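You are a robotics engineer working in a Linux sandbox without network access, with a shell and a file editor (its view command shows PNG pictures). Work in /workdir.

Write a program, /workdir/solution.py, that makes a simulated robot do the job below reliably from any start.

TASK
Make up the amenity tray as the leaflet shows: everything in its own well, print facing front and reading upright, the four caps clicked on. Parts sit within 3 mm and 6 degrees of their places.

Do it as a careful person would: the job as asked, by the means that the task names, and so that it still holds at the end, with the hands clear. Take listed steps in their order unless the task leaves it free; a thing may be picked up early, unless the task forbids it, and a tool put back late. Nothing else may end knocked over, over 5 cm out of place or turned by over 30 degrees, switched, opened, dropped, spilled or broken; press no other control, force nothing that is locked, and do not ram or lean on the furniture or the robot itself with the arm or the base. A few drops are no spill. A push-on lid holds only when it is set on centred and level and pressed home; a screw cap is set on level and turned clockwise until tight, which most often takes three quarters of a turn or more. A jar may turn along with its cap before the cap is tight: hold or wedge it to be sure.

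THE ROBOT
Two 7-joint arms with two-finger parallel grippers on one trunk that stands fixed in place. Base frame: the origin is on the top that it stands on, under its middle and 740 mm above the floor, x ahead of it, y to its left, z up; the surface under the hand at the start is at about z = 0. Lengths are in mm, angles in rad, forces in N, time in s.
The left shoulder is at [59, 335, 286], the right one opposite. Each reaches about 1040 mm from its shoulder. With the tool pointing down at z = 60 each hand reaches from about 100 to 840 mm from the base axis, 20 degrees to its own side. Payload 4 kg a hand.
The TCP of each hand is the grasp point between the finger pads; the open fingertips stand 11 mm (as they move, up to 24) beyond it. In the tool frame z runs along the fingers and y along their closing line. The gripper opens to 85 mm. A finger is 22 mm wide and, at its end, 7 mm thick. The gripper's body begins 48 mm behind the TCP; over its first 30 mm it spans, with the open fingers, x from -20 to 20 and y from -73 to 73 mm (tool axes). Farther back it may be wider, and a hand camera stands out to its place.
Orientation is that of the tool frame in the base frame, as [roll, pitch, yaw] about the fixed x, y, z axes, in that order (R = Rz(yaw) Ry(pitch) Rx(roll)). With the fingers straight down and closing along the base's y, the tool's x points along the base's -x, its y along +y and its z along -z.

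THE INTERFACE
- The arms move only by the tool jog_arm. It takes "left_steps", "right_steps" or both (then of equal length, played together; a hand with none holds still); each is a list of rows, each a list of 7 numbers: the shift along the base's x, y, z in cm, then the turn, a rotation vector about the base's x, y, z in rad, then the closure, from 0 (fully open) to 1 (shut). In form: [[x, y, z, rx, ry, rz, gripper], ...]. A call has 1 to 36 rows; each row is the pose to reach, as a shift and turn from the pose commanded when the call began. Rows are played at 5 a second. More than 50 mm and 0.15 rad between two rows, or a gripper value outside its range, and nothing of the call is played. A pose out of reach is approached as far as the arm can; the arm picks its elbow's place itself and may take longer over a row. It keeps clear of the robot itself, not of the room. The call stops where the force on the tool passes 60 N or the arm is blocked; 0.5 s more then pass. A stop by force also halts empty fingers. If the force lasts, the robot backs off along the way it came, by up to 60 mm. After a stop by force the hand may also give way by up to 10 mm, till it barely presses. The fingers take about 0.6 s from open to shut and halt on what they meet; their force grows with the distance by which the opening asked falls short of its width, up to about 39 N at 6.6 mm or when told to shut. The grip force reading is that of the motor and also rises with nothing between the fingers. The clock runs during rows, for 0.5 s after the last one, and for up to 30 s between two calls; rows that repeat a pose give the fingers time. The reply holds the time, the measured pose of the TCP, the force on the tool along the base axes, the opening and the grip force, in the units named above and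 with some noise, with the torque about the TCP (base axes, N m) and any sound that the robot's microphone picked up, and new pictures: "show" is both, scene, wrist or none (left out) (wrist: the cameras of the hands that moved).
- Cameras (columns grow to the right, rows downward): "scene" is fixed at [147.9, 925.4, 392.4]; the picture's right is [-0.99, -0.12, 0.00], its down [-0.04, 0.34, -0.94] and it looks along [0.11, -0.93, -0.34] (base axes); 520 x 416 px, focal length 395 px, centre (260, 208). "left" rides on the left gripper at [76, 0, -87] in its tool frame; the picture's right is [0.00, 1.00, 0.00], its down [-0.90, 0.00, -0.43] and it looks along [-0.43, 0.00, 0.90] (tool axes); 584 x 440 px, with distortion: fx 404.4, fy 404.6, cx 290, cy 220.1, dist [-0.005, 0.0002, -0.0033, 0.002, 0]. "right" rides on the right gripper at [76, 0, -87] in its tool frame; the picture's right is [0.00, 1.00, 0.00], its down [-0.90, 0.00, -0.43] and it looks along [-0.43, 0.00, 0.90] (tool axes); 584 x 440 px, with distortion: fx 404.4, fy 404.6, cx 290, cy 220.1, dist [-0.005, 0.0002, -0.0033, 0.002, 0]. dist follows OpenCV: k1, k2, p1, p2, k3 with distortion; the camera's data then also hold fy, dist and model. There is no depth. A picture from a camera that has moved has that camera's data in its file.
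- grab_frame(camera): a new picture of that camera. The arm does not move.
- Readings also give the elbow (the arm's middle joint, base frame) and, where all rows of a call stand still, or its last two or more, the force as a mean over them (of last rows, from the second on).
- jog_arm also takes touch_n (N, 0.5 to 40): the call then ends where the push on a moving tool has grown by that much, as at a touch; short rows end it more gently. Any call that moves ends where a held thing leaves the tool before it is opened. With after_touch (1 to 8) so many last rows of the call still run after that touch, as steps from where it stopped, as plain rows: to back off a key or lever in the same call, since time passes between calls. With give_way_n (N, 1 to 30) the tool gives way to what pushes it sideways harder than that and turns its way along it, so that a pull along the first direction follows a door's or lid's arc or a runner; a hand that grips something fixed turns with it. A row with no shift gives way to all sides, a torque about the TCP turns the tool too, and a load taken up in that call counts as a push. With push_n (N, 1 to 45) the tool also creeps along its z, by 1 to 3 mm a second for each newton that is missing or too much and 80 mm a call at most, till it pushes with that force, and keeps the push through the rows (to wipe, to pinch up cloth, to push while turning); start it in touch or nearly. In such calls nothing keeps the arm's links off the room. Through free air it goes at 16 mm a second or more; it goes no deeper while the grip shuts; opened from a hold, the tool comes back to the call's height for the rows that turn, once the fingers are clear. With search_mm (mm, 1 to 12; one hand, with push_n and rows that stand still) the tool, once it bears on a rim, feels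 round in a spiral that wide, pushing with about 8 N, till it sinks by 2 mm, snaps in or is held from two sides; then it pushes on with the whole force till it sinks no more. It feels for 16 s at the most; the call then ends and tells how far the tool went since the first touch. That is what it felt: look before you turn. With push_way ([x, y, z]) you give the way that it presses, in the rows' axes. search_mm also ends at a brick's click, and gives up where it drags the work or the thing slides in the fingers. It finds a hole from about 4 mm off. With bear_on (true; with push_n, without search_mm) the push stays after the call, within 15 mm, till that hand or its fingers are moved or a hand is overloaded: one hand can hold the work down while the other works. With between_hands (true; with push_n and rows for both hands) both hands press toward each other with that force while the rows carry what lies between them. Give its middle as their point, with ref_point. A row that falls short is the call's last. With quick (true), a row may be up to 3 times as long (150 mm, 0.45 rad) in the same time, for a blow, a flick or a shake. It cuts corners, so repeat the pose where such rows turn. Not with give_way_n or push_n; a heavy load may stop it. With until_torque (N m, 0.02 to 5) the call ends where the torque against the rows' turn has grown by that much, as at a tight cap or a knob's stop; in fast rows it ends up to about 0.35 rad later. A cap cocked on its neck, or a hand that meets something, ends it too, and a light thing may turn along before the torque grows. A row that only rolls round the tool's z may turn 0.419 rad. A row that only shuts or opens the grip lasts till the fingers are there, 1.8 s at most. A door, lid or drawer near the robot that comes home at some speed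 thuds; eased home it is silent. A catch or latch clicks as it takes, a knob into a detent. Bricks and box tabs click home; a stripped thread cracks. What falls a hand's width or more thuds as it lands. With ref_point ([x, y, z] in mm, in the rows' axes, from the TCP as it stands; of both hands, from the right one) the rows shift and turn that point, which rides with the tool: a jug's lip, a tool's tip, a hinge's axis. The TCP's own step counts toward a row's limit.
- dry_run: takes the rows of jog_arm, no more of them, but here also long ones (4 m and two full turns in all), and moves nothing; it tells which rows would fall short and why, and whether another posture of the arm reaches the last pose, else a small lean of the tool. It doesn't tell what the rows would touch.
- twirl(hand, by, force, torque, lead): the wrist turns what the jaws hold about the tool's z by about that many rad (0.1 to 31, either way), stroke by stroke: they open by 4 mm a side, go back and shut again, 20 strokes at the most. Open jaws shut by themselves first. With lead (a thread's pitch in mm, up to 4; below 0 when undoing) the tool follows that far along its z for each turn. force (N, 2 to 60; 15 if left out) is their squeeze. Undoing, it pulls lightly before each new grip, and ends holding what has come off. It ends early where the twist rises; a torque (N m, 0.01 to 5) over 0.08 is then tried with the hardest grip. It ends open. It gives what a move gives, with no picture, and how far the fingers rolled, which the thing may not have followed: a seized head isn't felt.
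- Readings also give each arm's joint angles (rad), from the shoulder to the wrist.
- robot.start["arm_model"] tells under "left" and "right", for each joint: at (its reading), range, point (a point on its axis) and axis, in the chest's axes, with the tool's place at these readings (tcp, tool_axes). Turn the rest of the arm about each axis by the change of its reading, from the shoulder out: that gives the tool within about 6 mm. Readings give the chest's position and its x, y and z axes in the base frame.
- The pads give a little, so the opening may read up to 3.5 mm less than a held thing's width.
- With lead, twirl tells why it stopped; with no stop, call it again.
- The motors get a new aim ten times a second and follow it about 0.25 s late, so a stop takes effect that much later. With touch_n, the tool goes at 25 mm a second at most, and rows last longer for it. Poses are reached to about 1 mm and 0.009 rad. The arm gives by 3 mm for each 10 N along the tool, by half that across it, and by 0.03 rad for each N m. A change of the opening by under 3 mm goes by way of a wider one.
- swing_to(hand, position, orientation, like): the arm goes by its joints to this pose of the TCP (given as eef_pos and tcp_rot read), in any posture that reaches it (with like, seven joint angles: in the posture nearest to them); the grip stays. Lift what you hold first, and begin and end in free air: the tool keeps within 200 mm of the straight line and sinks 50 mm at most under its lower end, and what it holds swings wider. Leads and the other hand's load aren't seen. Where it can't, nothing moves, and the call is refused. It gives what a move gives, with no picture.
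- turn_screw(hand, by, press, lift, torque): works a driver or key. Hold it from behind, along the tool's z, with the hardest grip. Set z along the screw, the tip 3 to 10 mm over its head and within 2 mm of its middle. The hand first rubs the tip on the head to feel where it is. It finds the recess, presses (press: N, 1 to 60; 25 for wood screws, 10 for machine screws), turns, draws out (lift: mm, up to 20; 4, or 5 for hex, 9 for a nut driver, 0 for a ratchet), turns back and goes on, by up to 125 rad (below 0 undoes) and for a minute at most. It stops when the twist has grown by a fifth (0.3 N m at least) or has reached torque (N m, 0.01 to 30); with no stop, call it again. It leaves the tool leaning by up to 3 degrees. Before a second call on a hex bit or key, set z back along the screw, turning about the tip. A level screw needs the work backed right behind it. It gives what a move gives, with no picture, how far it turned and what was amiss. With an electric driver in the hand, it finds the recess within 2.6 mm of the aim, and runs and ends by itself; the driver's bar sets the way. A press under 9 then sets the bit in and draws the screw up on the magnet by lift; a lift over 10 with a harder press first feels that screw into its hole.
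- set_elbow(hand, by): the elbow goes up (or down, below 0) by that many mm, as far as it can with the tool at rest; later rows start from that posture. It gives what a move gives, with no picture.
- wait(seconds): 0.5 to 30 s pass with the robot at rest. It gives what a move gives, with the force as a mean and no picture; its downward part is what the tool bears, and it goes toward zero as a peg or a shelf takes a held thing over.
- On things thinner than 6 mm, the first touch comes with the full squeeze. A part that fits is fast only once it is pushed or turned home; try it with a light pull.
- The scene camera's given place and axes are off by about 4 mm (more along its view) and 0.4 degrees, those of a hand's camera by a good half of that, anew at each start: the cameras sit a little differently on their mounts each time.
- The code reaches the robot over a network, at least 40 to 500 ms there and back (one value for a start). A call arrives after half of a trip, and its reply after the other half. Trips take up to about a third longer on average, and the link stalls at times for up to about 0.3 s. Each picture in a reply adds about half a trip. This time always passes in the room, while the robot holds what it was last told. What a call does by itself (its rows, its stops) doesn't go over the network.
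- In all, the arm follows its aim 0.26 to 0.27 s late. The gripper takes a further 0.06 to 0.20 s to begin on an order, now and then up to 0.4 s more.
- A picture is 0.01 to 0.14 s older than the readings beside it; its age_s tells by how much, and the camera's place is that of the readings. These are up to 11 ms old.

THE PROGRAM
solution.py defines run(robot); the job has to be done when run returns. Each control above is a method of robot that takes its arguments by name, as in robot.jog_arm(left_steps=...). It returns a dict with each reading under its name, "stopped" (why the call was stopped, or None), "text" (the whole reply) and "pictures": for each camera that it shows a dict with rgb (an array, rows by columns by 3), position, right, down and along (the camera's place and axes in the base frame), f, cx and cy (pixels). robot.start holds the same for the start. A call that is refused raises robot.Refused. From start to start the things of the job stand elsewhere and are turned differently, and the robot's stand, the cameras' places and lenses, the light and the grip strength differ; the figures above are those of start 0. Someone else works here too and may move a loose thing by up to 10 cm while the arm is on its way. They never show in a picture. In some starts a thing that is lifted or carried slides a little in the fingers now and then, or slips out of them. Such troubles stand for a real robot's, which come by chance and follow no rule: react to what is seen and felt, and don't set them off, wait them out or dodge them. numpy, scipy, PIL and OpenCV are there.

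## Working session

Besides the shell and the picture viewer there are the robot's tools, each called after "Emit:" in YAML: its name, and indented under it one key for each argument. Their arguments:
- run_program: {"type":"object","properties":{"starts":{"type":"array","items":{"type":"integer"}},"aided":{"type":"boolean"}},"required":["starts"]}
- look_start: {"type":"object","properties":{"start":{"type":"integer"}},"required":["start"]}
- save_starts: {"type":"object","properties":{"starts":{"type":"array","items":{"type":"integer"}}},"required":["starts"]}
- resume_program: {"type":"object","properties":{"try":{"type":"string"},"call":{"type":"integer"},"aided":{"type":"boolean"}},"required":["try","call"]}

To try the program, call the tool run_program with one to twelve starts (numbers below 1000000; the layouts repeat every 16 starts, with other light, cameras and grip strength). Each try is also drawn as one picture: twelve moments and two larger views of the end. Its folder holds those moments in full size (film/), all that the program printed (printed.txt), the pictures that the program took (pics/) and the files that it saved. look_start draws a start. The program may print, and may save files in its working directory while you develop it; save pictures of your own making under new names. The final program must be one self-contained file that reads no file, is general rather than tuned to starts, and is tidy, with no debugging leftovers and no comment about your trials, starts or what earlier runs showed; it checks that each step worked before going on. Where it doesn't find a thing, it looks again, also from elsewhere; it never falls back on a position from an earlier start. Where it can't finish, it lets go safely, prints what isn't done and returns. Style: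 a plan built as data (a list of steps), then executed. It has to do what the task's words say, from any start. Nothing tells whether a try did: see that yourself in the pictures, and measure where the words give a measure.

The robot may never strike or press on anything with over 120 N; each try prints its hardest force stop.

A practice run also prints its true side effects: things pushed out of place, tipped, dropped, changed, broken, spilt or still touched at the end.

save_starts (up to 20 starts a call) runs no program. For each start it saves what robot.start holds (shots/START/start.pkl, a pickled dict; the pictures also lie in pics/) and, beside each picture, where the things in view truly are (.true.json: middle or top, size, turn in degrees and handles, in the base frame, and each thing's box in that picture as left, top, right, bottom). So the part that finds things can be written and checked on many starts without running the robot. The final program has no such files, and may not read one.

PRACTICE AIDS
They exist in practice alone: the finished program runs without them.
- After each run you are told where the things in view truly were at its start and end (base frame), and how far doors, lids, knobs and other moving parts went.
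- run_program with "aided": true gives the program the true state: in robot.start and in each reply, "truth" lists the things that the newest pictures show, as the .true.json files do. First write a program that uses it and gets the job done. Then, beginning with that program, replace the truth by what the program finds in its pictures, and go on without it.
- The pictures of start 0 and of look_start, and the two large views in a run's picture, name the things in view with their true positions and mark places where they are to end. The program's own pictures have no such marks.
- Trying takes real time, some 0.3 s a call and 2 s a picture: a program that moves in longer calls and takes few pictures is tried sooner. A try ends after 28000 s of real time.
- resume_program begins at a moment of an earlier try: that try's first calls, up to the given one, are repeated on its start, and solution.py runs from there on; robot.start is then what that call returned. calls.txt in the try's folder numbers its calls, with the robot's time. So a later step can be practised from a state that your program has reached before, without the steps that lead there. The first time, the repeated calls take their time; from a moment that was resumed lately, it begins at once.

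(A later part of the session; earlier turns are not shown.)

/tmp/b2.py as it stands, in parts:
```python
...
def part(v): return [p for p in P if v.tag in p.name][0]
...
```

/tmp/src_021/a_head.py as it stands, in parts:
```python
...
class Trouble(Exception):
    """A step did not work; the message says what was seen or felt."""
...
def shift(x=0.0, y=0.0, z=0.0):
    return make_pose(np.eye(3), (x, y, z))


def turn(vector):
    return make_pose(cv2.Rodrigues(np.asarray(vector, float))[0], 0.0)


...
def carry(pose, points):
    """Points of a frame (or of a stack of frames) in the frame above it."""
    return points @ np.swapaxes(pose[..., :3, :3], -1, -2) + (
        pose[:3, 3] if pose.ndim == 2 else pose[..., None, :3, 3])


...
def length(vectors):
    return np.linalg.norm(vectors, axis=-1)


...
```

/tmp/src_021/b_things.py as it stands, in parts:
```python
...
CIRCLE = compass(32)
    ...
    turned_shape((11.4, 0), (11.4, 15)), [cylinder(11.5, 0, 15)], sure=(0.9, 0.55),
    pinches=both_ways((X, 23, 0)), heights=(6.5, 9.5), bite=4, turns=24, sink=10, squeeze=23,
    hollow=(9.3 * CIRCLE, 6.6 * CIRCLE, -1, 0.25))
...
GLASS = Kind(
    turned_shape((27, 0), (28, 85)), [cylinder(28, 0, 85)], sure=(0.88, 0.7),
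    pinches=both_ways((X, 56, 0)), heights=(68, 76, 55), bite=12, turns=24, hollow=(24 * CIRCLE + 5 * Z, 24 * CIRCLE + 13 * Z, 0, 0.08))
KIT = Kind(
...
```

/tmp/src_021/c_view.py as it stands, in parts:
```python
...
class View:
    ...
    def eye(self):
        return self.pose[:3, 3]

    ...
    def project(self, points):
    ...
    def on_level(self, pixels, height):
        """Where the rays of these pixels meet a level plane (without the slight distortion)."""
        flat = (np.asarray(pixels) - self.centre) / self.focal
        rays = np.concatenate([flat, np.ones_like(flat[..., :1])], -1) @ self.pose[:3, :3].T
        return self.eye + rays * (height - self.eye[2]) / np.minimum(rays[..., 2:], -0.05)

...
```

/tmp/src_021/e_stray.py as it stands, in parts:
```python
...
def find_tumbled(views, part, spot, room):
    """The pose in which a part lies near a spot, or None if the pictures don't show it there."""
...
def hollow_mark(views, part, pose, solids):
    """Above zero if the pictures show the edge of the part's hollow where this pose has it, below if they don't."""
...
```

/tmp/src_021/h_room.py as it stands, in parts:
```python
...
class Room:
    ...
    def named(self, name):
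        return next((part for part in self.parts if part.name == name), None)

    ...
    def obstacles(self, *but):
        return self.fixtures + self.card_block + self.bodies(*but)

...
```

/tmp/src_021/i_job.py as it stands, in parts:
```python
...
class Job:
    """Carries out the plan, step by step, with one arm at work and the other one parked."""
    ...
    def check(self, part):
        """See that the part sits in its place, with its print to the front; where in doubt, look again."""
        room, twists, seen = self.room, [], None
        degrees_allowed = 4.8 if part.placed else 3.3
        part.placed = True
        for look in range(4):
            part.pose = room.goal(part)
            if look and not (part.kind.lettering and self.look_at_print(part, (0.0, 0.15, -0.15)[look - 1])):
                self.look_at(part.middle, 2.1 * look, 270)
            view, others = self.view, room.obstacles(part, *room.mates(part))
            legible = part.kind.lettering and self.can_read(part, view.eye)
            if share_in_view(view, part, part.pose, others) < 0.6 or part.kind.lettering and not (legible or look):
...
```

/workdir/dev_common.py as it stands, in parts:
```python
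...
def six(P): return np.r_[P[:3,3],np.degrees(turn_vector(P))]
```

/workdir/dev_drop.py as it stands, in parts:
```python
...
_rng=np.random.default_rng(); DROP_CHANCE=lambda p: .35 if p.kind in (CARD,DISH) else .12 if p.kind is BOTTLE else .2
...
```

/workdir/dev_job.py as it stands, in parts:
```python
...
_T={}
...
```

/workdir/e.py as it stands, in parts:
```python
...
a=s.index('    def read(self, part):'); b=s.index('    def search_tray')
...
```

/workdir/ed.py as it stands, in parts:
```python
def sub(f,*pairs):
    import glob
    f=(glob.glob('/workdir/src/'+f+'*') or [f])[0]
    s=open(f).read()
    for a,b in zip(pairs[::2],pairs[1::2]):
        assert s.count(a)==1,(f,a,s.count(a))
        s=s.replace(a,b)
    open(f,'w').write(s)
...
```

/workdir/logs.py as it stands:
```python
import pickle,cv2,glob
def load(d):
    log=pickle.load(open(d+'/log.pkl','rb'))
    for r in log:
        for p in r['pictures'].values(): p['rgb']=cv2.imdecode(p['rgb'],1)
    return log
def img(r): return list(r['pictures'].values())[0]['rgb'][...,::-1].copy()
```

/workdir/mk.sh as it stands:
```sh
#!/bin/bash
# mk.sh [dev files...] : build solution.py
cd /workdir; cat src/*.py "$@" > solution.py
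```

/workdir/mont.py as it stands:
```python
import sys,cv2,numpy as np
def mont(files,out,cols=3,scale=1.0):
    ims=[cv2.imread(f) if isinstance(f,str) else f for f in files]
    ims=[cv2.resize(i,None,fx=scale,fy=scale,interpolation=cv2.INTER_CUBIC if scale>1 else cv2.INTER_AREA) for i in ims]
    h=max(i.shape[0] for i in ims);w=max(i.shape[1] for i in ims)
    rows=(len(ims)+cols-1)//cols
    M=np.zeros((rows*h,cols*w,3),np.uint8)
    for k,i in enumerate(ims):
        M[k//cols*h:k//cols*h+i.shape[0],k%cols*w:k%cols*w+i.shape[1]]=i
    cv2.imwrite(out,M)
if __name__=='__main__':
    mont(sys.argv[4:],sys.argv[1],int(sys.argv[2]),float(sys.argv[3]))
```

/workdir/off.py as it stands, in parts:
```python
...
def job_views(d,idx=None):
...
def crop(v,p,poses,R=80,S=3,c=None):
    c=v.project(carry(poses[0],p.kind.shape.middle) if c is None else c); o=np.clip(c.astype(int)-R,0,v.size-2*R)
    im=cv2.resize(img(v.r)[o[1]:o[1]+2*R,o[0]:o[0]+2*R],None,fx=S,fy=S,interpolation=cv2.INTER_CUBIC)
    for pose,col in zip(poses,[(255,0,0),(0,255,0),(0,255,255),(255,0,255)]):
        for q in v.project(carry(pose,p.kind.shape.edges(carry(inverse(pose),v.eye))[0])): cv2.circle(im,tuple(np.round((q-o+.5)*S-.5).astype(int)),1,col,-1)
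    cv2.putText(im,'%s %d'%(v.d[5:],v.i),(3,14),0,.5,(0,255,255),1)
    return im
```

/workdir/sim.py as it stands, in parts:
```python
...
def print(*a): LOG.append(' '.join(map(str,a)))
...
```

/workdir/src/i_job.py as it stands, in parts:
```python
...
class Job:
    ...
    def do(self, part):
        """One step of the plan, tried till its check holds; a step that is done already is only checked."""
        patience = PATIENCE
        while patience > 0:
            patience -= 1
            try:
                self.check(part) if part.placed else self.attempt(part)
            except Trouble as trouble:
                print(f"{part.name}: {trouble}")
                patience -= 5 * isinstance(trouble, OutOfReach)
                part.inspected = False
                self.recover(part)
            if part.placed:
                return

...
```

```bash
cd /workdir && cat /tmp/f.py; ls drops/11_leftglass; cat > /tmp/gl.py <<'E'
import sys; sys.path.insert(0,'/workdir')
from off import *
cases=[]
for d,idx in [('runs/021_start70',[76,77,78]),('runs/021_start70',[84,85,86]),('runs/021_start66',[75,76,77]),('runs/021_start66',[80,81,82]),('runs/021_start66',[88,89,90]),
   ('runs/017_start36',[87,88,89]),('runs/017_start38',[151,152,153]),('runs/017_start39',[114,115,116])]:
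    vs=list(job_views(d,idx).values()); room=vs[-1].room; p=room.named(vs[-1].tag)
    c=vs[1].on_level(vs[1].centre,30); t=min([t for t in vs[1].truth if 'glass' in t['name']],key=lambda t:length(c-t['centre'])); c=np.array(t['centre'])
    P=find_tumbled(vs,p,c,room)
    print(d,idx,six(P).round(),P[:3,2].round(2),t)
    cases.append((d,idx,P))
pickle.dump(cases,open('/tmp/glcases.pkl','wb'))
E
python /tmp/gl.py
```

```text
exec(open('/workdir/off.py').read())
ims=[]; out={}
for d in sorted(glob.glob('drops/*'),key=lambda d:d.split('_')[1])[int(sys.argv[1])::2]:
    if sys.argv[2:] and not any(a in d for a in sys.argv[2:]): continue
    vs=list(job_views(d).values()); room=vs[0].room; p=room.named(vs[0].tag[5:]); room.in_hand=None
    known=[q.middle for q in room.parts if q.pose is not None and q.kind is p.kind and q is not p]
    tr=[t for t in vs[0].truth if tname(p) in t['name'] and all(length(m-t['centre'])>8 for m in known)]
    if not tr or len(vs)<3: print(d,'no truth',len(vs)); continue
    c0=vs[1].on_level(vs[1].centre,15); t=min(tr,key=lambda t:length(c0-t['centre'])); c=np.array(t['centre']); t0=time.time()
    sp=Evidence(vs[0],p,room).spots(p); room=vs[-1].room; p=room.named(p.name); ev=[Evidence(v,p,room) for v in vs]; s=min(sp or [c+.1],key=lambda s:length(s-c))
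    if length(s-c)>60: s=c+.1
    p.pose=None; P=find_tumbled(vs,p,s,room); out[d]=P; m=sup=0
    if P is None: print(d,"NONE"); continue
    if length(carry(P,p.kind.shape.middle)-c)<3 and abs(abs(np.degrees(lean_of(P))-90)-abs(t["tilt"]-90))<5: print("ok"); continue
    gs=[(0,P)]
    print('%-18s n%d %d d%2d m %.2f sup %.2f err %s tilt %3d/%3d foot %4.1f %.0fs'%(d[6:],len(vs),len(sp),length((s-c)[:2]),m,sup,(carry(P,p.kind.shape.middle)-c).round(1),np.degrees(lean_of(P)),t['tilt'],p.kind.shape.foot(P),time.time()-t0),flush=True)
    cv2.imwrite('v/d_%s.png'%d[6:],np.vstack([np.hstack([crop(v,p,[P,gs[0][1]],100,2,c) for v in vs[1:]]),np.hstack([cv2.resize(np.dstack([np.uint8(127+127*e.votes)]*3),(400,300)) for e in ev[1:]])]))
pickle.dump(out,open('/tmp/poses%s.pkl'%sys.argv[1],'wb'))
log.pkl
runs/021_start70 [76, 77, 78] [ 583. -545.   85.  115.  139.    0.] [ 0.  0. -1.] {'name': 'tooth glass', 'centre': [582.0, -546.0, 43.0], 'size': [56.0, 55.0, 85.0], 'yaw': -9.0, 'tilt': 0, 'foot_top_z': [0.0, 85.0]}
runs/021_start70 [84, 85, 86] [ 297. -743.   28.   69.  -69.  -69.] [-1. -0.  0.] {'name': 'tooth glass', 'centre': [253.0, -743.0, 28.0], 'size': [56.0, 55.0, 85.0], 'yaw': 90.0, 'tilt': 90, 'foot_top_z': [-10.0, 65.0]}
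runs/021_start66 [75, 76, 77] [ 547. -380.   28.   21. -116. -116.] [-0.35  0.94 -0.  ] {'name': 'tooth glass', 'centre': [533.0, -340.0, 28.0], 'size': [56.0, 55.0, 85.0], 'yaw': -159.0, 'tilt': 90, 'foot_top_z': [-8.0, 64.0]}
runs/021_start66 [80, 81, 82] [ 535. -394.   28.   22. -116. -116.] [-0.37  0.93 -0.  ] {'name': 'tooth glass', 'centre': [520.0, -354.0, 27.0], 'size': [56.0, 55.0, 85.0], 'yaw': -158.0, 'tilt': 90, 'foot_top_z': [-10.0, 64.0]}
runs/021_start66 [88, 89, 90] [ 287. -709.   28.   42.  101.  101.] [ 0.71  0.71 -0.  ] {'name': 'tooth glass', 'centre': [317.0, -679.0, 27.0], 'size': [56.0, 55.0, 85.0], 'yaw': 135.0, 'tilt': 90, 'foot_top_z': [-10.0, 64.0]}
runs/017_start36 [87, 88, 89] [ 514. -217.   28.   89.   12.   12.] [ 0.27 -0.96  0.  ] {'name': 'tooth glass', 'centre': [525.0, -259.0, 28.0], 'size': [56.0, 55.0, 85.0], 'yaw': -165.0, 'tilt': 90, 'foot_top_z': [-12.0, 67.0]}
runs/017_start38 [151, 152, 153] [ 210. -597.    0.    0.    0.   62.] [ 0. -0.  1.] {'name': 'tooth glass', 'centre': [211.0, -596.0, 43.0], 'size': [56.0, 55.0, 85.0], 'yaw': -12.0, 'tilt': 0, 'foot_top_z': [0.0, 85.0]}
runs/017_start39 [114, 115, 116] [ 419. -565.   28.   88.  -24.  -24.] [-0.52 -0.86 -0.  ] {'name': 'tooth glass', 'centre': [396.0, -602.0, 28.0], 'size': [56.0, 55.0, 85.0], 'yaw': -31.0, 'tilt': 90, 'foot_top_z': [-7.0, 62.0]}
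```

```bash
cd /workdir && cat > /tmp/gl2.py <<'E'
import sys; sys.path.insert(0,'/workdir')
from off import *
import os
cases=pickle.load(open('/tmp/glcases.pkl','rb'))
flip=shift(*GLASS.shape.middle) @ turn(X * np.pi) @ shift(*-GLASS.shape.middle)
if len(cases)==8:
    cases[0]=(cases[0][0],cases[0][1],cases[0][2]@flip)
    for d in sorted(glob.glob('drops/*glass')):
        vs=list(job_views(d).values()); room=vs[-1].room; p=room.named(vs[0].tag[5:]); room.in_hand=None
        if len(vs)<3: continue
        c=vs[1].on_level(vs[1].centre,30); t=min([t for t in vs[1].truth if 'glass' in t['name']],key=lambda t:length(c-t['centre'])); c=np.array(t['centre']); p.pose=None
        P=find_tumbled(vs,p,c,room)
        print(d,t,P is not None and six(P))
        if P is not None: cases.append((d,None,P))
    pickle.dump(cases,open('/tmp/glcases.pkl','wb'))
ims=[]
for d,idx,P in cases:
    vs=list(job_views(d,idx).values())[-3:]; room=vs[-1].room; p=room.named(vs[-1].tag.replace('drop ',''))
    for v in vs:
        im=crop(v,p,[],R=75,S=2,c=carry(P,GLASS.shape.middle)).astype(float); m=np.median(im)
        im=np.clip((im-m)*2+170,0,255).astype(np.uint8)
        c=v.project(carry(P,GLASS.shape.middle)); o=np.clip(c.astype(int)-75,0,v.size-150)
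        cv2.circle(im,tuple(((v.project(carry(P,85*Z))-o)*2).astype(int)),3,(0,0,255),-1)
        ims.append(im)
while len(ims)%6: ims.append(0*ims[0])
cv2.imwrite('v/a.png',np.vstack([np.hstack(ims[i:i+6]) for i in range(0,len(ims),6)]))
E
python /tmp/gl2.py
```

```text
drops/11_leftglass {'name': 'tooth glass', 'centre': [296.0, -446.0, 28.0], 'size': [56.0, 55.0, 85.0], 'yaw': -98.0, 'tilt': 90, 'foot_top_z': [-3.0, 59.0]} [ 336.26 -454.35   28.     63.51  -77.59  -77.59]
drops/13_leftglass {'name': 'tooth glass', 'centre': [499.0, -337.0, 28.0], 'size': [56.0, 55.0, 85.0], 'yaw': -123.0, 'tilt': 90, 'foot_top_z': [-7.0, 62.0]} [ 464.66 -313.38   28.     81.9    44.23   44.23]
drops/14_leftglass {'name': 'tooth glass', 'centre': [654.0, -515.0, 28.0], 'size': [56.0, 55.0, 85.0], 'yaw': -83.0, 'tilt': 90, 'foot_top_z': [-6.0, 61.0]} [ 612.43 -522.22   28.     65.01   75.55   75.55]
drops/15_leftglass {'name': 'tooth glass', 'centre': [439.0, -588.0, 27.0], 'size': [56.0, 55.0, 85.0], 'yaw': 80.0, 'tilt': 90, 'foot_top_z': [-5.0, 60.0]} [ 396.46 -582.28   28.     73.08   63.     63.  ]
drops/5_rightglass {'name': 'tooth glass', 'centre': [541.0, -469.0, 28.0], 'size': [56.0, 55.0, 85.0], 'yaw': 52.0, 'tilt': 90, 'foot_top_z': [-11.0, 66.0]} [ 507.32 -443.58   28.     83.28   40.37   40.37]
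```

View /workdir/v/a.png

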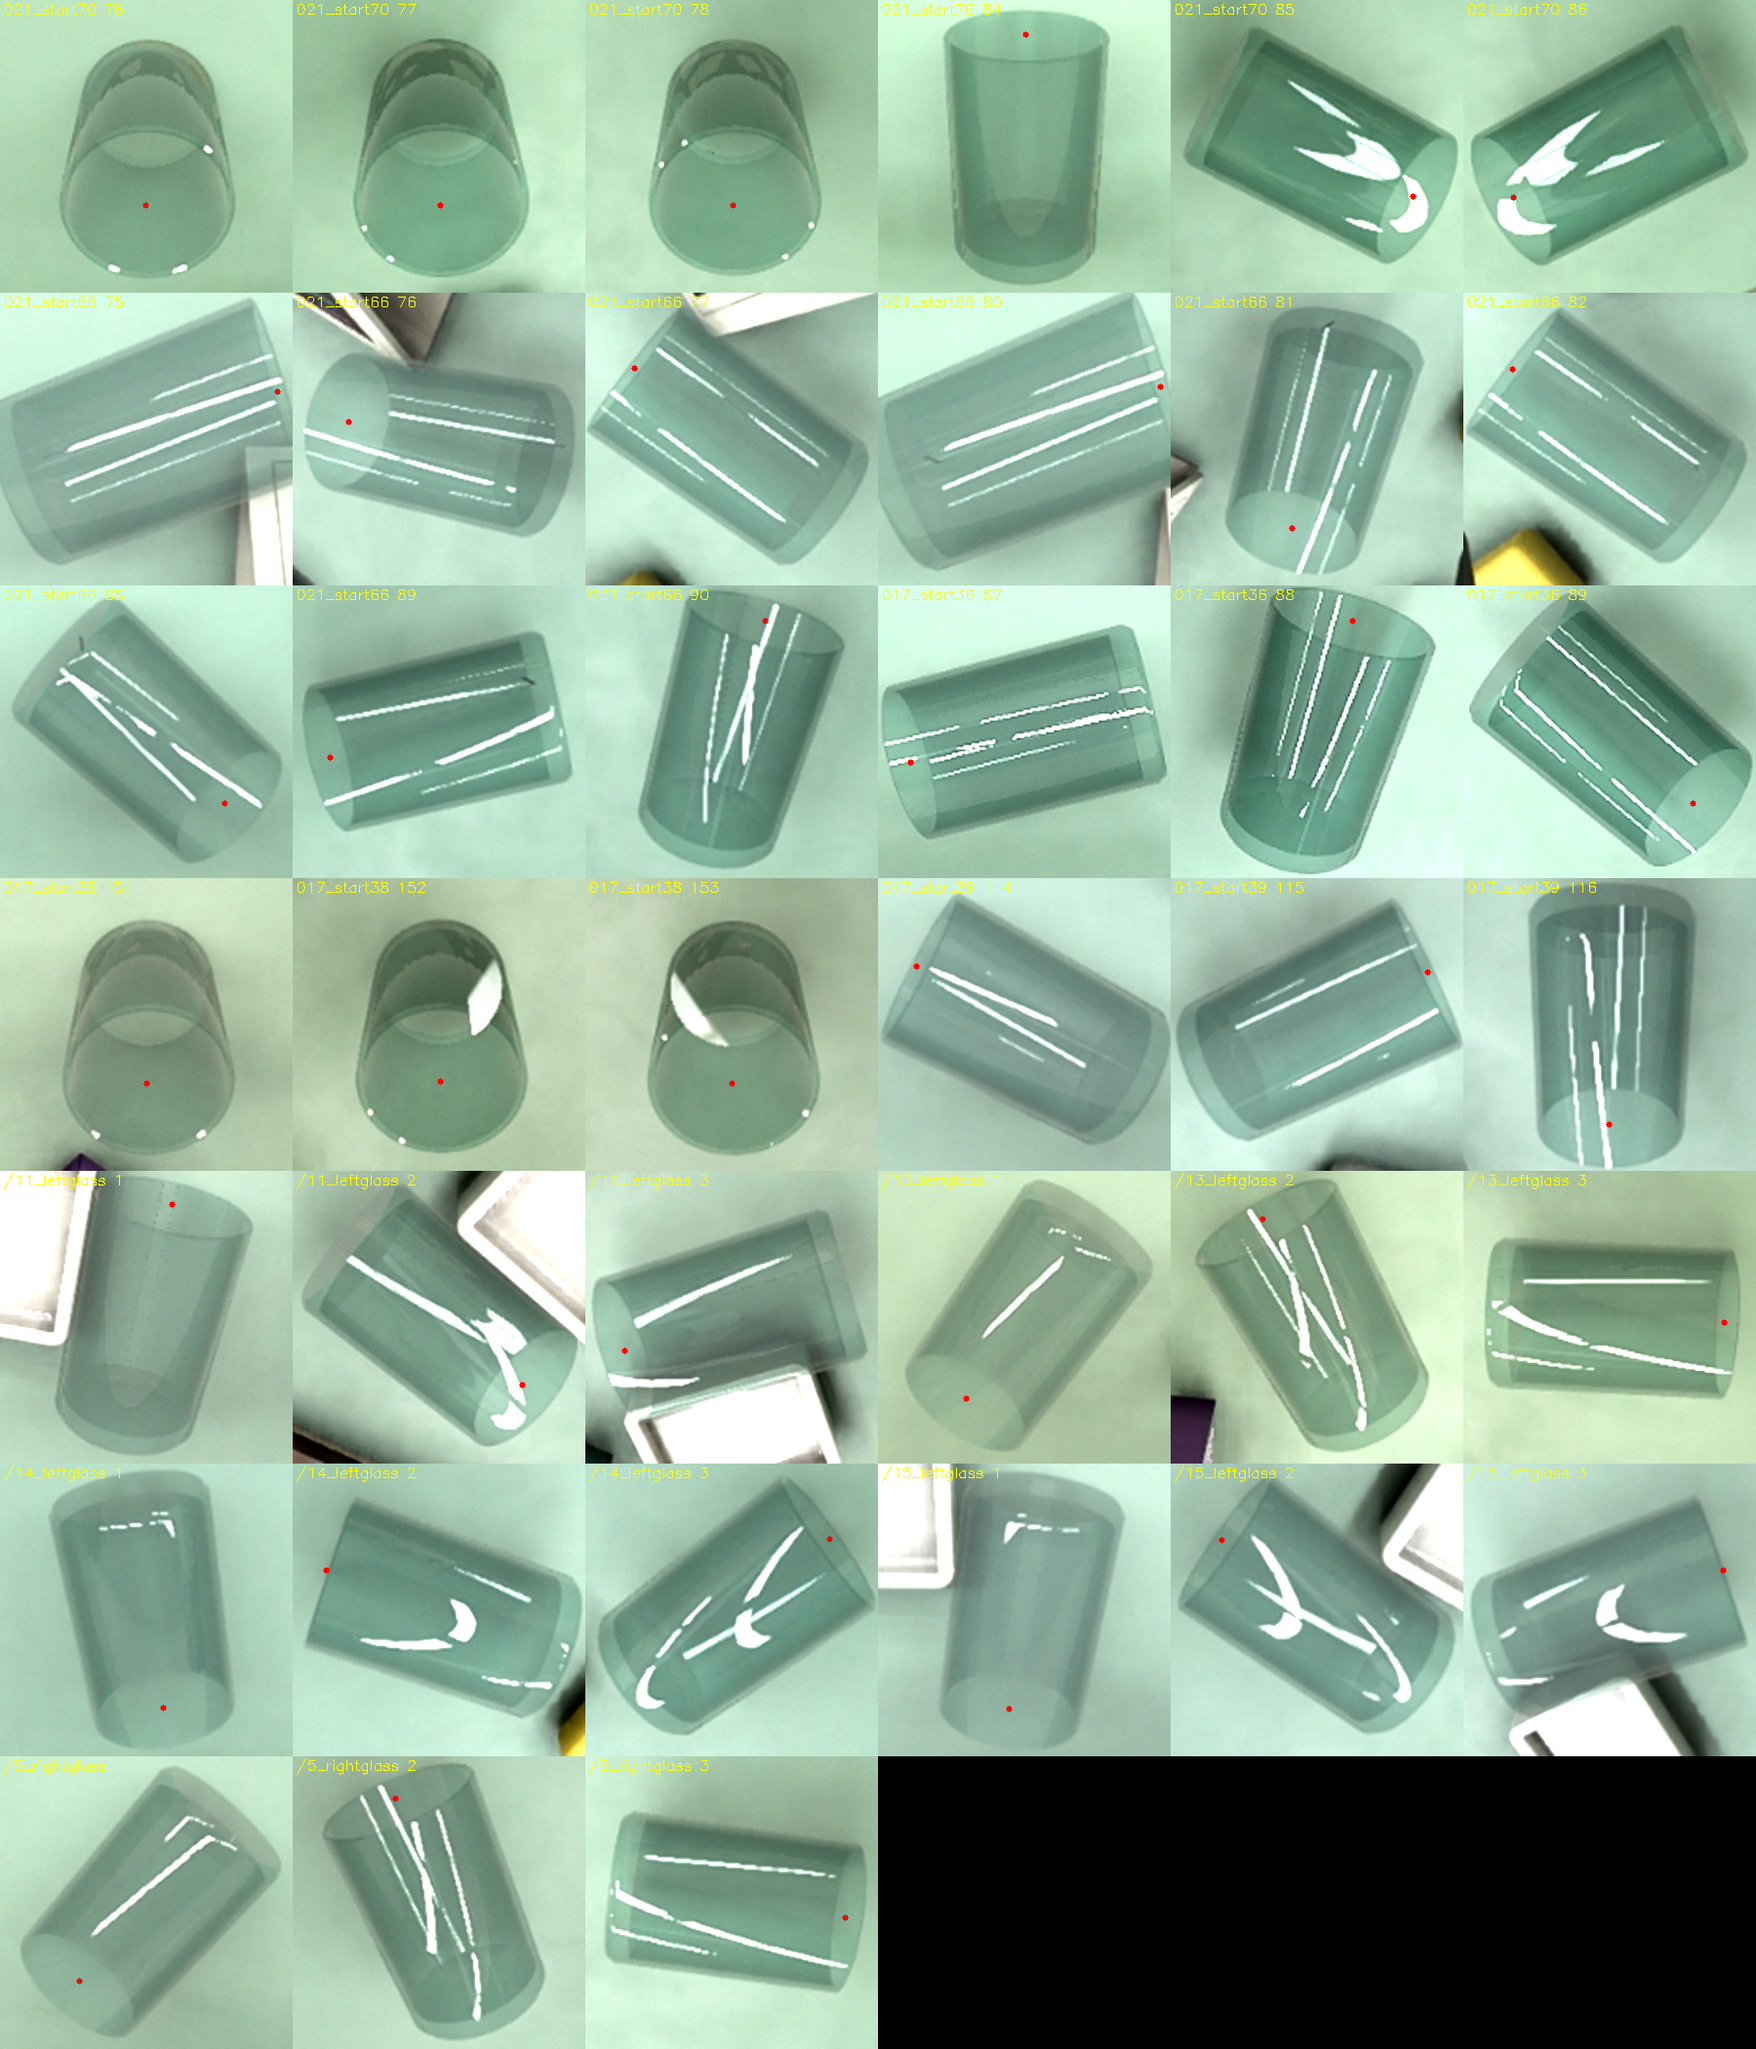

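```bash
cd /workdir && cat > /tmp/gl3.py <<'E'
import sys; sys.path.insert(0,'/workdir')
from off import *
cases=pickle.load(open('/tmp/glcases.pkl','rb'))
flip=shift(*GLASS.shape.middle) @ turn(X * np.pi) @ shift(*-GLASS.shape.middle)
C=CIRCLE
var={'old':(24*C+5*Z,24*C+13*Z,0,.08),
 'mouth':(18*C+85*Z,18*C+55*Z,0,.08),
 'both':(np.r_[24*C+5*Z,18*C+85*Z],np.r_[24*C+13*Z,18*C+55*Z],0,.08),
 'mid':(8*C+85*Z,8*C+12*Z,0,.08),
 'e79':(18*C+85*Z,18*C+15*Z,0,.08),
 'b2':(np.r_[24*C+7*Z,22*C+85*Z],np.r_[24*C+12*Z,22*C+60*Z],0,.08),
 'n':(24*C+7*Z,24*C+11*Z,0,.08),
 'n2':(24*C+6*Z,24*C+10*Z,0,.08),
 'n3':(25.5*C+6*Z,25.5*C+10*Z,0,.08),
 'n4':(25.5*C+7*Z,25.5*C+11*Z,0,.08),
 }
print(list(var))
for d,idx,P in cases:
    vs=list(job_views(d,idx).values())[-3:]; room=vs[-1].room; p=room.named(vs[-1].tag.replace('drop ','')); s=''
    for k,h in var.items():
        GLASS.hollow=h
        a,b=[hollow_mark(vs,p,Q,room.obstacles(p)) for Q in (P,P@flip)]
        s+=' %5.2f'%(a-b)
    print('%-20s'%d,s)
E
python /tmp/gl3.py
```

```text
['old', 'mouth', 'both', 'mid', 'e79', 'b2', 'n', 'n2', 'n3', 'n4']
runs/021_start70      -0.11  0.65  0.27  2.15  1.38  0.19 -0.07 -0.14  0.52  0.43
runs/021_start70       0.24  1.26  0.75  2.99  2.62  0.50  0.41  0.71  0.74  0.67
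runs/021_start66       0.91  1.54  1.21  1.89  1.93  0.56  0.31  0.87  0.97  0.80
runs/021_start66       0.86  1.86  1.36  2.30  2.37  0.71  0.31  1.04  1.04  0.83
runs/021_start66       1.05  0.19  0.62  0.22 -0.41  0.26  0.75  1.15  1.21  1.14
runs/017_start36       0.92  0.61  0.76  1.22  0.73  0.52  0.66  1.15  1.22  1.07
runs/017_start38       0.02  0.35  0.19  2.03  0.81  0.16 -0.04 -0.18  0.96  0.94
runs/017_start39       0.80  1.95  1.38  2.48  2.29  0.65  0.01  0.70  1.02  0.77
drops/11_leftglass     0.53  0.84  0.69  2.20  1.95  0.27  0.20  0.85  0.91  0.77
drops/13_leftglass     1.12 -0.25  0.43 -0.65 -0.80  0.10  0.67  1.19  1.15  1.07
drops/14_leftglass     1.09 -0.20  0.45 -0.55 -0.91  0.05  0.23  0.82  1.10  0.80
drops/15_leftglass     1.25 -0.67  0.29 -0.67 -0.34 -0.02  0.47  1.06  1.12  1.04
drops/5_rightglass     1.05 -0.17  0.44 -0.66 -0.48  0.20  0.53  1.03  1.17  0.91
```

```bash
cd /workdir && cat > /tmp/gl3.py <<'E'
import sys; sys.path.insert(0,'/workdir')
from off import *
cases=pickle.load(open('/tmp/glcases.pkl','rb'))
flip=shift(*GLASS.shape.middle) @ turn(X * np.pi) @ shift(*-GLASS.shape.middle)
C=CIRCLE
var={(r,a,b):(r*C+a*Z,r*C+b*Z,0,.08) for r,a,b in [(24,5,13),(25,6,10),(25.5,6,10),(26,6,10),(26.5,6,10),(25.5,5,10),(25.5,5,11),(26,5,11),(26,4,11)]}
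print(list(var)); rng=np.random.default_rng(0); N=[np.eye(4)]+[shift(*rng.normal(size=3)*.5) for _ in range(10)]
for d,idx,P in cases:
    vs=list(job_views(d,idx).values())[-3:]; room=vs[-1].room; p=room.named(vs[-1].tag.replace('drop ','')); s=''
    for k,h in var.items():
        GLASS.hollow=h
        m=[hollow_mark(vs,p,n@P,room.obstacles(p))-hollow_mark(vs,p,n@P@flip,room.obstacles(p)) for n in N]
        s+=' %5.2f/%5.2f'%(m[0],min(m))
    print('%-20s'%d,s)
E
python /tmp/gl3.py
```

```text
[(24, 5, 13), (25, 6, 10), (25.5, 6, 10), (26, 6, 10), (26.5, 6, 10), (25.5, 5, 10), (25.5, 5, 11), (26, 5, 11), (26, 4, 11)]
runs/021_start70      -0.11/-0.20  0.32/ 0.08  0.52/ 0.03  0.31/ 0.16  0.06/ 0.02  0.50/ 0.14  0.55/ 0.21  0.51/ 0.25  0.44/ 0.23
runs/021_start70       0.24/-0.17  0.78/ 0.57  0.74/ 0.60  0.79/ 0.56  0.66/ 0.57  0.69/ 0.69  0.56/ 0.54  0.53/ 0.49  0.55/ 0.45
runs/021_start66       0.91/ 0.64  1.04/ 0.77  0.97/ 0.75  0.89/ 0.70  0.79/ 0.60  1.00/ 0.77  1.02/ 0.81  0.94/ 0.75  0.91/ 0.81
runs/021_start66       0.86/ 0.71  1.16/ 0.90  1.04/ 0.94  0.95/ 0.90  0.89/ 0.84  1.01/ 0.95  1.00/ 0.90  0.94/ 0.87  1.05/ 0.89
runs/021_start66       1.05/ 0.85  1.27/ 1.03  1.21/ 1.02  1.12/ 0.93  1.02/ 0.91  1.20/ 1.03  1.16/ 0.97  1.00/ 0.95  1.04/ 0.91
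runs/017_start36       0.92/ 0.89  1.26/ 1.06  1.22/ 1.10  1.05/ 1.05  1.03/ 0.97  1.32/ 1.16  1.28/ 1.12  1.14/ 1.03  1.12/ 1.00
runs/017_start38       0.02/-0.08  0.75/ 0.30  0.96/ 0.49  0.60/ 0.38  0.23/ 0.09  0.91/ 0.54  1.01/ 0.67  0.78/ 0.60  0.65/ 0.62
runs/017_start39       0.80/ 0.57  1.03/ 0.51  1.02/ 0.65  0.96/ 0.79  0.91/ 0.86  1.05/ 0.85  0.98/ 0.82  0.93/ 0.84  0.80/ 0.64
drops/11_leftglass     0.53/ 0.17  1.01/ 0.38  0.91/ 0.60  0.87/ 0.76  0.81/ 0.77  0.93/ 0.87  0.90/ 0.75  0.77/ 0.72  0.65/ 0.65
drops/13_leftglass     1.12/ 0.96  1.27/ 1.10  1.15/ 1.08  1.07/ 1.01  0.98/ 0.93  1.11/ 1.02  1.15/ 0.99  1.10/ 0.94  1.03/ 0.91
drops/14_leftglass     1.09/ 0.80  1.11/ 0.71  1.10/ 0.89  1.06/ 0.94  1.00/ 0.89  1.14/ 1.01  1.15/ 1.04  1.05/ 1.00  0.99/ 0.97
drops/15_leftglass     1.25/ 1.09  1.15/ 0.96  1.12/ 0.98  1.06/ 0.97  0.95/ 0.94  1.12/ 1.03  1.18/ 1.05  1.13/ 1.05  1.17/ 1.08
drops/5_rightglass     1.05/ 0.84  1.20/ 1.03  1.17/ 0.97  1.01/ 0.90  0.88/ 0.82  1.18/ 1.01  1.08/ 0.96  1.02/ 0.91  1.05/ 0.98
```

```bash
cd /workdir && cat ed.py dev_drop.py dev_only.py; sed -i 's/hollow=(24 \* CIRCLE + 5 \* Z, 24 \* CIRCLE + 13 \* Z, 0, 0.08))/\n    hollow=(25.5 * CIRCLE + 5 * Z, 25.5 * CIRCLE + 10.5 * Z, 0, 0.08))/' src/b_things.py; sed -i 's/turns=24, $/turns=24,/' src/b_things.py; sed -i 's/degrees_allowed = 4.8 if/degrees_allowed = 4.0 if/' src/i_job.py; grep -n -B3 "25.5 \* CIRCLE" src/b_things.py; cat src/g_plan.py src/d_fit.py
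```

```text
def sub(f,*pairs):
    import glob
    f=(glob.glob('/workdir/src/'+f+'*') or [f])[0]
    s=open(f).read()
    for a,b in zip(pairs[::2],pairs[1::2]):
        assert s.count(a)==1,(f,a,s.count(a))
        s=s.replace(a,b)
    open(f,'w').write(s)
def between(f,a,b,new):
    import glob
    f=(glob.glob('/workdir/src/'+f+'*') or [f])[0]
    s=open(f).read(); assert s.count(a)==1,(f,a,s.count(a)); i=s.index(a); j=s.index(b,i+1) if b else len(s)
    open(f,'w').write(s[:i]+new+s[j:])

# ---- dev only: let things fall in mid-carry, to gather pictures of fallen parts
_rng=np.random.default_rng(); DROP_CHANCE=lambda p: .35 if p.kind in (CARD,DISH) else .12 if p.kind is BOTTLE else .2
_T['drop']=False; _T['dropped']=set()
def _sd(j,p,stage=None):
    if stage is None and p.name not in _T['dropped']:
        _T['dropped'].add(p.name); _T['drop']=_rng.random()<DROP_CHANCE(p)
hook(Job,'set_down',pre=_sd)
def _jog(s,**kw):
    f=Spy.__getattr__(s,'jog_arm'); key=[k for k in kw if k.endswith('_steps')][0]; rows=kw[key]
    if not _T['drop'] or len(rows)<9: return f(**kw)
    _T['drop']=False; k=int(_rng.integers(1,len(rows)-5)); g=rows[0][6]; w=min(_T['job'].arm.read('width'),73)
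    f(**{key:rows[:k]+[r[:6]+[max(1-(w+12)/85,0)] for r in rows[k:k+2]]})
    r=f(**{key:[[0,0,0,0,0,0,1-(w+12)/85],[0,0,3,0,0,0,1-(w+12)/85],[0,0,3,0,0,0,g],[0,0,3,0,0,0,g]]}); r['stopped']='DEV DROP row %d of %d'%(k,len(rows)); return r
Spy.jog_arm=_jog

# ---- dev only: a few steps of the plan
_do0=Job.do
def _do1(j,p):
    if p.name in ONLY: _do0(j,p)
Job.do=_do1
184-GLASS = Kind(
185-    turned_shape((27, 0), (28, 85)), [cylinder(28, 0, 85)], sure=(0.88, 0.7),
186-    pinches=both_ways((X, 56, 0)), heights=(68, 76, 55), bite=12, turns=24,
187:    hollow=(25.5 * CIRCLE + 5 * Z, 25.5 * CIRCLE + 10.5 * Z, 0, 0.08))
# ------------------------------------------------------------------ planning moves

CRUISE = 108.0  # above everything that stands on the table or the tray
LANE, STANDOFF, LIFT, DRAG = 380.0, 75.0, 26.0, 40.0
RELEASE_PLAY = 7
# How much wider than a part the fingers open, and how far off their middle it may be: with room, and in a tight spot.
PICK_STYLES = [(16, (0,)), (6, (0, 4, -4, 8, -8))]


def looking_at(point, heading, slant, distance, roll=0.0):
    """The tool's pose that has the point in the free middle of the hand's picture, seen so far off the vertical."""
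    eye = shift(*point) @ turn(Z * heading) @ turn(Y * -slant) @ shift(z=distance) @ turn(Z * roll)
    return eye @ turn(Y * 0.36) @ DOWN @ shift(*-CAMERA)


@dataclass
class Hold:
    """A way to take a part to a target: the tool's pose in the part's frame at either end."""
    arm: Arm
    width: float
    opening: float
    first: np.ndarray
    last: np.ndarray  # differs from the first by a turn that the part's symmetry allows
    target: np.ndarray


def stance_cost(arm, tool, opening, solids, ground):
    """How awkward it is to come to this pose and to leave it again; infinite if it can't be done."""
    if tool[2, 2] > -0.24 or abs(tool[2, 1]) > 0.6:
        return np.inf
    sweep = np.array([tool @ shift(z=-back) for back in (0, 20, 45, STANDOFF)] + [shift(z=up) @ tool for up in (30, 100)])
    points, radii = hand_balls(min(opening, FULL_OPENING))
    if not arm.reaches(sweep).all() or clearance(carry(tool, points), radii, ground) < 1.2:
        return np.inf
    gap = clearance(carry(sweep, points), radii, solids, 12.0)
    if gap < 1.2:
        return np.inf
    reach, bend, roll = arm.posture(tool)
    lean = lean_of(tool @ DOWN)
    return ((12 - gap) ** 2 / 12 + 4 * lean + 20 * max(lean - 0.8, 0) + 4 * max(abs(roll) - 2.6, 0)
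            + 5 * max(0.5 - bend, 0) + max(reach - 620, 285 - reach, 0) / 15)


def drawn_up(kind, grasp, width, pose, ground, play):
    """The grasp, drawn up the part as far as keeps the fingertips clear of what the part lies on or in."""
    tips = np.vstack([points[radii == 0] for points, radii in map(hand_balls, (width, width + play))])
    lowest = carry(pose @ grasp, tips)[:, 2].min()
    up = pose[2, :3] - grasp[:3, 1] * (pose[2, :3] @ grasp[:3, 1])
    levels = (0 if kind is CARD else kind.shape.foot(pose), BLOCK_TOP, TRAY_TOP)
    tools = [shift(*up * max(level + 1.3 - lowest, 0) / max(up @ up, 0.1)) @ grasp for level in levels if level >= levels[0]]
    tool = next((tool for tool in tools if clearance(carry(pose @ tool, tips), 0, ground, 2.0) >= 1.2), tools[0])
    pinches = tool is tools[0] or clearance(carry(tool, PAD + (0, width / 2, fingertip(width))), 0, kind.solids) < 0.03
    return tool if pinches else tools[0]


def choose_hold(arms, part, targets, play, offsets, solids, ground):
    """The least awkward hold that takes the part to one of the targets (pairs of cost and pose), or None."""
    kind = part.kind

    def easiest(arm, pose, grasp, opening, shunned=()):
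        count = kind.turns if abs(pose[2, 2]) > 0.99 else 1
        twins = [turn(Z * 2 * np.pi * i / count) for i in range(count)]
        costs = [stance_cost(arm, pose @ twin @ grasp, opening, solids, ground) for twin in twins]
        costs = [cost + 0.1 * angle_between(pose @ twin @ grasp, arm.aim)
                 + sum(1 + 8 * np.exp(-(angle_between(twin @ grasp, hold.first) / 0.5) ** 2)
                       for hold in shunned if hold.arm is arm) if cost < np.inf else cost
                 for cost, twin in zip(costs, twins)]
        return min(costs), twins[np.argmin(costs)]

    def picks(pose, grasps, shunned=()):
        for (reluctance, width, grasp), offset in itertools.product(grasps, offsets):
            if (pose @ grasp)[2, 2] < 0 and abs((pose @ grasp)[2, 1]) < 0.6:
                grasp = drawn_up(kind, grasp @ shift(x=offset), width, pose, ground, play)
                for arm in arms:
                    cost, twin = easiest(arm, pose, grasp, width + play, shunned)
                    yield reluctance + abs(offset) / 2 + cost + max(-arm.outward * pose[1, 3], 0) / 100, arm, width, grasp, twin

    best, lowest = None, np.inf
    ways = sorted(picks(part.pose, kind.grasps, part.failed_holds), key=lambda way: way[0])
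    from_above = [grasp for grasp in kind.grasps if grasp[2][2, 2] < -0.6]
    for extra, target in targets:
        if extra < lowest and target[2, 2] < 0.5 and ways and ways[0][0] < np.inf:  # it has to be stood up from there
            extra += min([20, *(way[0] for way in picks(target, from_above))])
        for cost, arm, width, grasp, twin in ways:
            if cost + extra < lowest and (target @ grasp)[2, 2] < 0:
                grasp = drawn_up(kind, grasp, width, target, ground, RELEASE_PLAY)
                more, last_twin = easiest(arm, target, grasp, width + RELEASE_PLAY)
                if (cost + extra + more < lowest
                        and stance_cost(arm, part.pose @ twin @ grasp, width + play, solids, ground) < np.inf):
                    best = Hold(arm, width, min(width + play, FULL_OPENING), twin @ grasp, last_twin @ grasp, target)
                    lowest = cost + extra + more
    return best


def clear_routes(arm, start, goal, solids, load=()):
    """Lists of poses that take the hand, and the edges of its load, clear of everything to the goal."""
    points, radii = hand_balls(round(max(arm.opening, arm.read("width"))))
    points, radii = np.vstack([points, *load]), np.r_[radii, np.zeros(len(load))]

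    def is_clear(poses, ends, margin):
        needed = min(clearance(carry(poses[ends], points), radii, solids, 16.0) - 1, margin)
        return arm.reaches(poses[2:]).all() and clearance(carry(poses, points), radii, solids, 16.0) >= needed

    def exits(pose, level, margin):
        """Ways up to a level and, if need be, aside and on to the open lane down the middle of the table."""
        for share, aside in itertools.product((0, 0.5, 1), (0, 90, -90)):
            for back in (0, STANDOFF):
                drawn = pose @ shift(z=-back)
                up = shift(z=max(level - np.min(carry(drawn, points)[:, 2] - radii), 0)) @ drawn
                across = share * (LANE - carry(up, -120 * Z)[0])
                poses = arm.route([pose, drawn, up, shift(y=aside) @ up, shift(across, aside) @ up])
                if is_clear(poses, [0], margin):
                    yield poses
                    break

    direct = arm.route([start, goal], step=20)
    if len(direct) < 6 and is_clear(direct, [0, -1], 12):
        yield direct
    for margin, level in itertools.product((12, 1.5), (CRUISE, CRUISE + 70, 290, 380)):
        pairs = itertools.product(exits(start, level, margin), exits(goal, level, margin))
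        for (out, back), swung, winding in itertools.product(
                sorted(pairs, key=lambda pair: sum(map(len, pair))), (False, True), (0, -1, 1)):
            across = arm.route([out[-1], back[-1]], winding, swung)
            poses = np.concatenate([out, across[1:], back[::-1][1:]])
            if arm.roll_needed(poses) < 3.3 and is_clear(across, [0, -1], margin):
                yield poses


# ------------------------------------------------------------------ fitting edges

PROFILE_STEP = 0.5


class Crossings:
    """Short lines through a picture, across the places where a model's edges should be."""

    def __init__(self, view, pose, points, tangents, reach):
        self.view, self.points = view, points
        self.pixels = view.project(carry(pose, points))
        along = unit(view.project(carry(pose, points + 0.1 * tangents)) - self.pixels)
        self.normals = np.c_[along[:, 1], -along[:, 0]]
        self.offsets = np.arange(-np.ceil(reach) - 1, np.ceil(reach) + 1.1, PROFILE_STEP)
        self.lines = self.pixels[:, None] + self.offsets[:, None] * self.normals[:, None]
        colours = np.mean([sample(view.rgb, self.lines + along[:, None] * side) for side in (-1, 0, 1)], 0)
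        self.strength = length(ndimage.gaussian_filter1d(colours, 1.3, axis=1, order=1, mode="nearest")) / PROFILE_STEP

    def moved(self, pose):
        """How far along its line each edge lies at this pose, in pixels."""
        return np.sum((self.view.project(carry(pose, self.points)) - self.pixels) * self.normals, -1)

    def found(self, spread, contrast=8.0):
        """The offset of the best edge near the middle of each line, and a weight for it."""
        before, here, after = self.strength[:, :-2], self.strength[:, 1:-1], self.strength[:, 2:]
        peaks = here * (here >= before) * (here > after)
        at = np.arange(len(peaks)), np.argmax(np.sqrt(peaks) * np.exp(-0.5 * (self.offsets[1:-1] / spread) ** 2), 1)
        between = 0.5 * (before[at] - after[at]) / np.minimum(before[at] - 2 * here[at] + after[at], -1e-6)
        return self.offsets[1:-1][at[1]] + np.clip(between, -1, 1) * PROFILE_STEP, np.clip(peaks[at] / contrast - 0.3, 0, 1)


def tray_crossings(view, tray, solids, reach):
    points, tangents = TRAY_EDGES
    seen = view.sees(carry(tray, points), solids, reach + 2)
    return Crossings(view, tray, points[seen], tangents[seen], reach)


def fit_tray(views, tray, solids, calibrate=False):
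    """The tray's pose from its edges and, if asked, the camera's true place on the hand."""
    arm, guess = views[0].arm, tray
    for reach in (8, 4, 2):
        sets = [tray_crossings(view, tray, solids, reach) for view in views]
        edges = [crossings.found(0.7 * reach) for crossings in sets]
        fix = np.r_[arm.lens_fix[:3, 3], turn_vector(arm.lens_fix)]

        def misfit(numbers):
            if calibrate:
                arm.lens_fix = nudge(numbers[3:])
            pose = tray @ standing(*numbers[:3])
            change = inverse(guess) @ pose  # held back a little, for pictures that show few edges
            return np.concatenate([*((c.moved(pose) - offset) * weight for c, (offset, weight) in zip(sets, edges)),
                                   np.tile([*change[:2, 3] / 12, yaw_of(change) * 40], 9)])

        best = least_squares(misfit, np.r_[0, 0, 0, fix if calibrate else []], loss="cauchy", f_scale=0.2 * reach, x_scale="jac")
        misfit(best.x)
        tray = tray @ standing(*best.x[:3])
    weight = np.concatenate([weight for _, weight in edges])
    return tray, np.mean((np.abs(best.fun[:len(weight)]) < 1) & (weight > 0.3))


def say_of(slopes):
    """A weight for each edge point that is greater where few others tell the same, as at a long box's ends."""
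    return np.sum(slopes * np.linalg.solve(slopes @ slopes.T + np.eye(len(slopes)), slopes), 0) ** 0.7


def fit_part(views, part, pose, frame, spread, solids):
    """A part's pose by its edges, and the share of its outline that is found there.

    It may be off the given pose by about `spread`: three shifts and three turns in `frame`.
    """
    spread = np.asarray(spread, float)
    basis = np.diag(spread)[spread > 0]
    contrast = 2.5 if part.kind is GLASS else 5.0
    scatter = np.random.default_rng(0).normal(size=(1500, len(basis)))
    scatter[0] = 0

    def pose_at(numbers):
        return frame @ nudge(numbers @ basis) @ inverse(frame) @ pose

    def cross(numbers, reach):
        now, sets, is_outline = pose_at(numbers), [], []
        for view in views:
            points, tangents, outer = part.kind.shape.edges(carry(inverse(now), view.eye))
            seen = view.sees(carry(now, points), solids)
            sets.append(Crossings(view, now, points[seen], tangents[seen], reach))
            is_outline += list(outer[seen])
        nudged = [pose_at(numbers + 0.01 * way) for way in np.eye(len(basis))]
        return sets, np.hstack([[crossings.moved(near) * 100 for near in nudged] for crossings in sets]), np.array(is_outline)

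    numbers = np.zeros(len(basis))
    _, slopes, is_outline = cross(numbers, 1)
    if is_outline.sum() < 10:
        return pose, 0.0
    pixels = np.percentile(length(slopes.T), 90)
    colours = [view.colour(part.colour) * (part.kind is not GLASS) for view in views]
    for scale in (1.0, 0.3):
        sets, slopes, is_outline = cross(numbers, 2.5 * scale * pixels + 2)
        inside = np.vstack([sample(colour, crossings.lines) for colour, crossings in zip(colours, sets)])
        merit = np.tanh(np.vstack([crossings.strength for crossings in sets]) / (2 * contrast))
        merit -= is_outline[:, None] * 5 * ndimage.gaussian_filter1d(inside, 3, axis=1, order=1, mode="nearest")
        merit *= say_of(slopes)[:, None]
        step = np.zeros(len(basis))
        for width in scale * np.array([1.0, 0.4, 0.15]):
            blurred = ndimage.gaussian_filter1d(merit, 1 + 0.25 * width * pixels, axis=1, mode="constant")
            trials = step + scatter * width
            at = np.clip(np.round((trials @ slopes - sets[0].offsets[0]) / PROFILE_STEP), 0, merit.shape[1] - 1)
            total = blurred[np.arange(len(merit)), at.astype(int)].sum(1)
            step = trials[np.argmax(total * (1 - 0.02 * length(numbers + trials) ** 2))]
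        numbers = numbers + step
    for reach in (3, 2):
        sets, slopes, is_outline = cross(numbers, reach)
        offset, weight = joined(crossings.found(0.6 * reach, contrast) for crossings in sets)
        slopes, numbers = np.vstack([slopes, is_outline]), np.r_[numbers, 0]  # blur may swell the whole outline
        for _ in range(5):
            trust = 0.3 * weight / (1 + (offset / (0.3 * reach)) ** 2)
            step = np.linalg.solve((slopes * trust) @ slopes.T + np.eye(len(slopes)), (slopes * trust) @ offset - numbers)
            numbers, offset = numbers + step, offset - step @ slopes
        numbers, offset = numbers[:-1], offset + 0.5 * numbers[-1]
    say = is_outline * say_of(slopes[:-1])
    return pose_at(numbers), np.sum(say * weight * (np.abs(offset) < 1.2)) / (say.sum() + 1e-9)


def fit_resting(view, part, pose, solids, slack):
    """As fit_part, for a part that can only have slid on what it rests on."""
    shape = part.kind.shape
    middle = carry(pose, shape.middle)
    spin = 0 if shape.round and abs(pose[2, 2]) > 0.99 else slack / length((carry(pose, shape.vertices) - middle)[:, :2]).max()
    return fit_part([view], part, pose, shift(*middle), (slack, slack, 0, 0, 0, spin), solids)
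```

```bash
cd /workdir && python - <<'E'
from ed import *
sub('i_job',"""            except Trouble as trouble:
                print(f"{part.name}: {trouble}")""","""            except (Trouble, ValueError) as trouble:  # the latter from a fit with nothing to go by
                print(f"{part.name}: {trouble}")""")
E
cat > dev_capped.py <<'E'

ONLY={n for b in ('shampoo','conditioner','bath gel','body lotion') for n in (b,'cap of the '+b)}
DROP_CHANCE=lambda p: 1.0 if p.name in _T['redo'] else 0
_T['redo']=set(); _pick=set(_rng.choice(['shampoo','conditioner','bath gel','body lotion'],2,replace=False))
_chk=Job.check
def _chk2(j,p):
    if p.placed and p.name in _pick and p.name not in _T['redo']:
        _T['redo'].add(p.name); _T['dropped'].discard(p.name); p.placed=p.in_view=False; p.oriented=True
        raise Trouble('DEV redo')
    return _chk(j,p)
Job.check=_chk2
E
./mk.sh dev_common.py dev_job.py dev_drop.py dev_only.py dev_capped.py; python -c "import solution"
```

```text
(no output)
```

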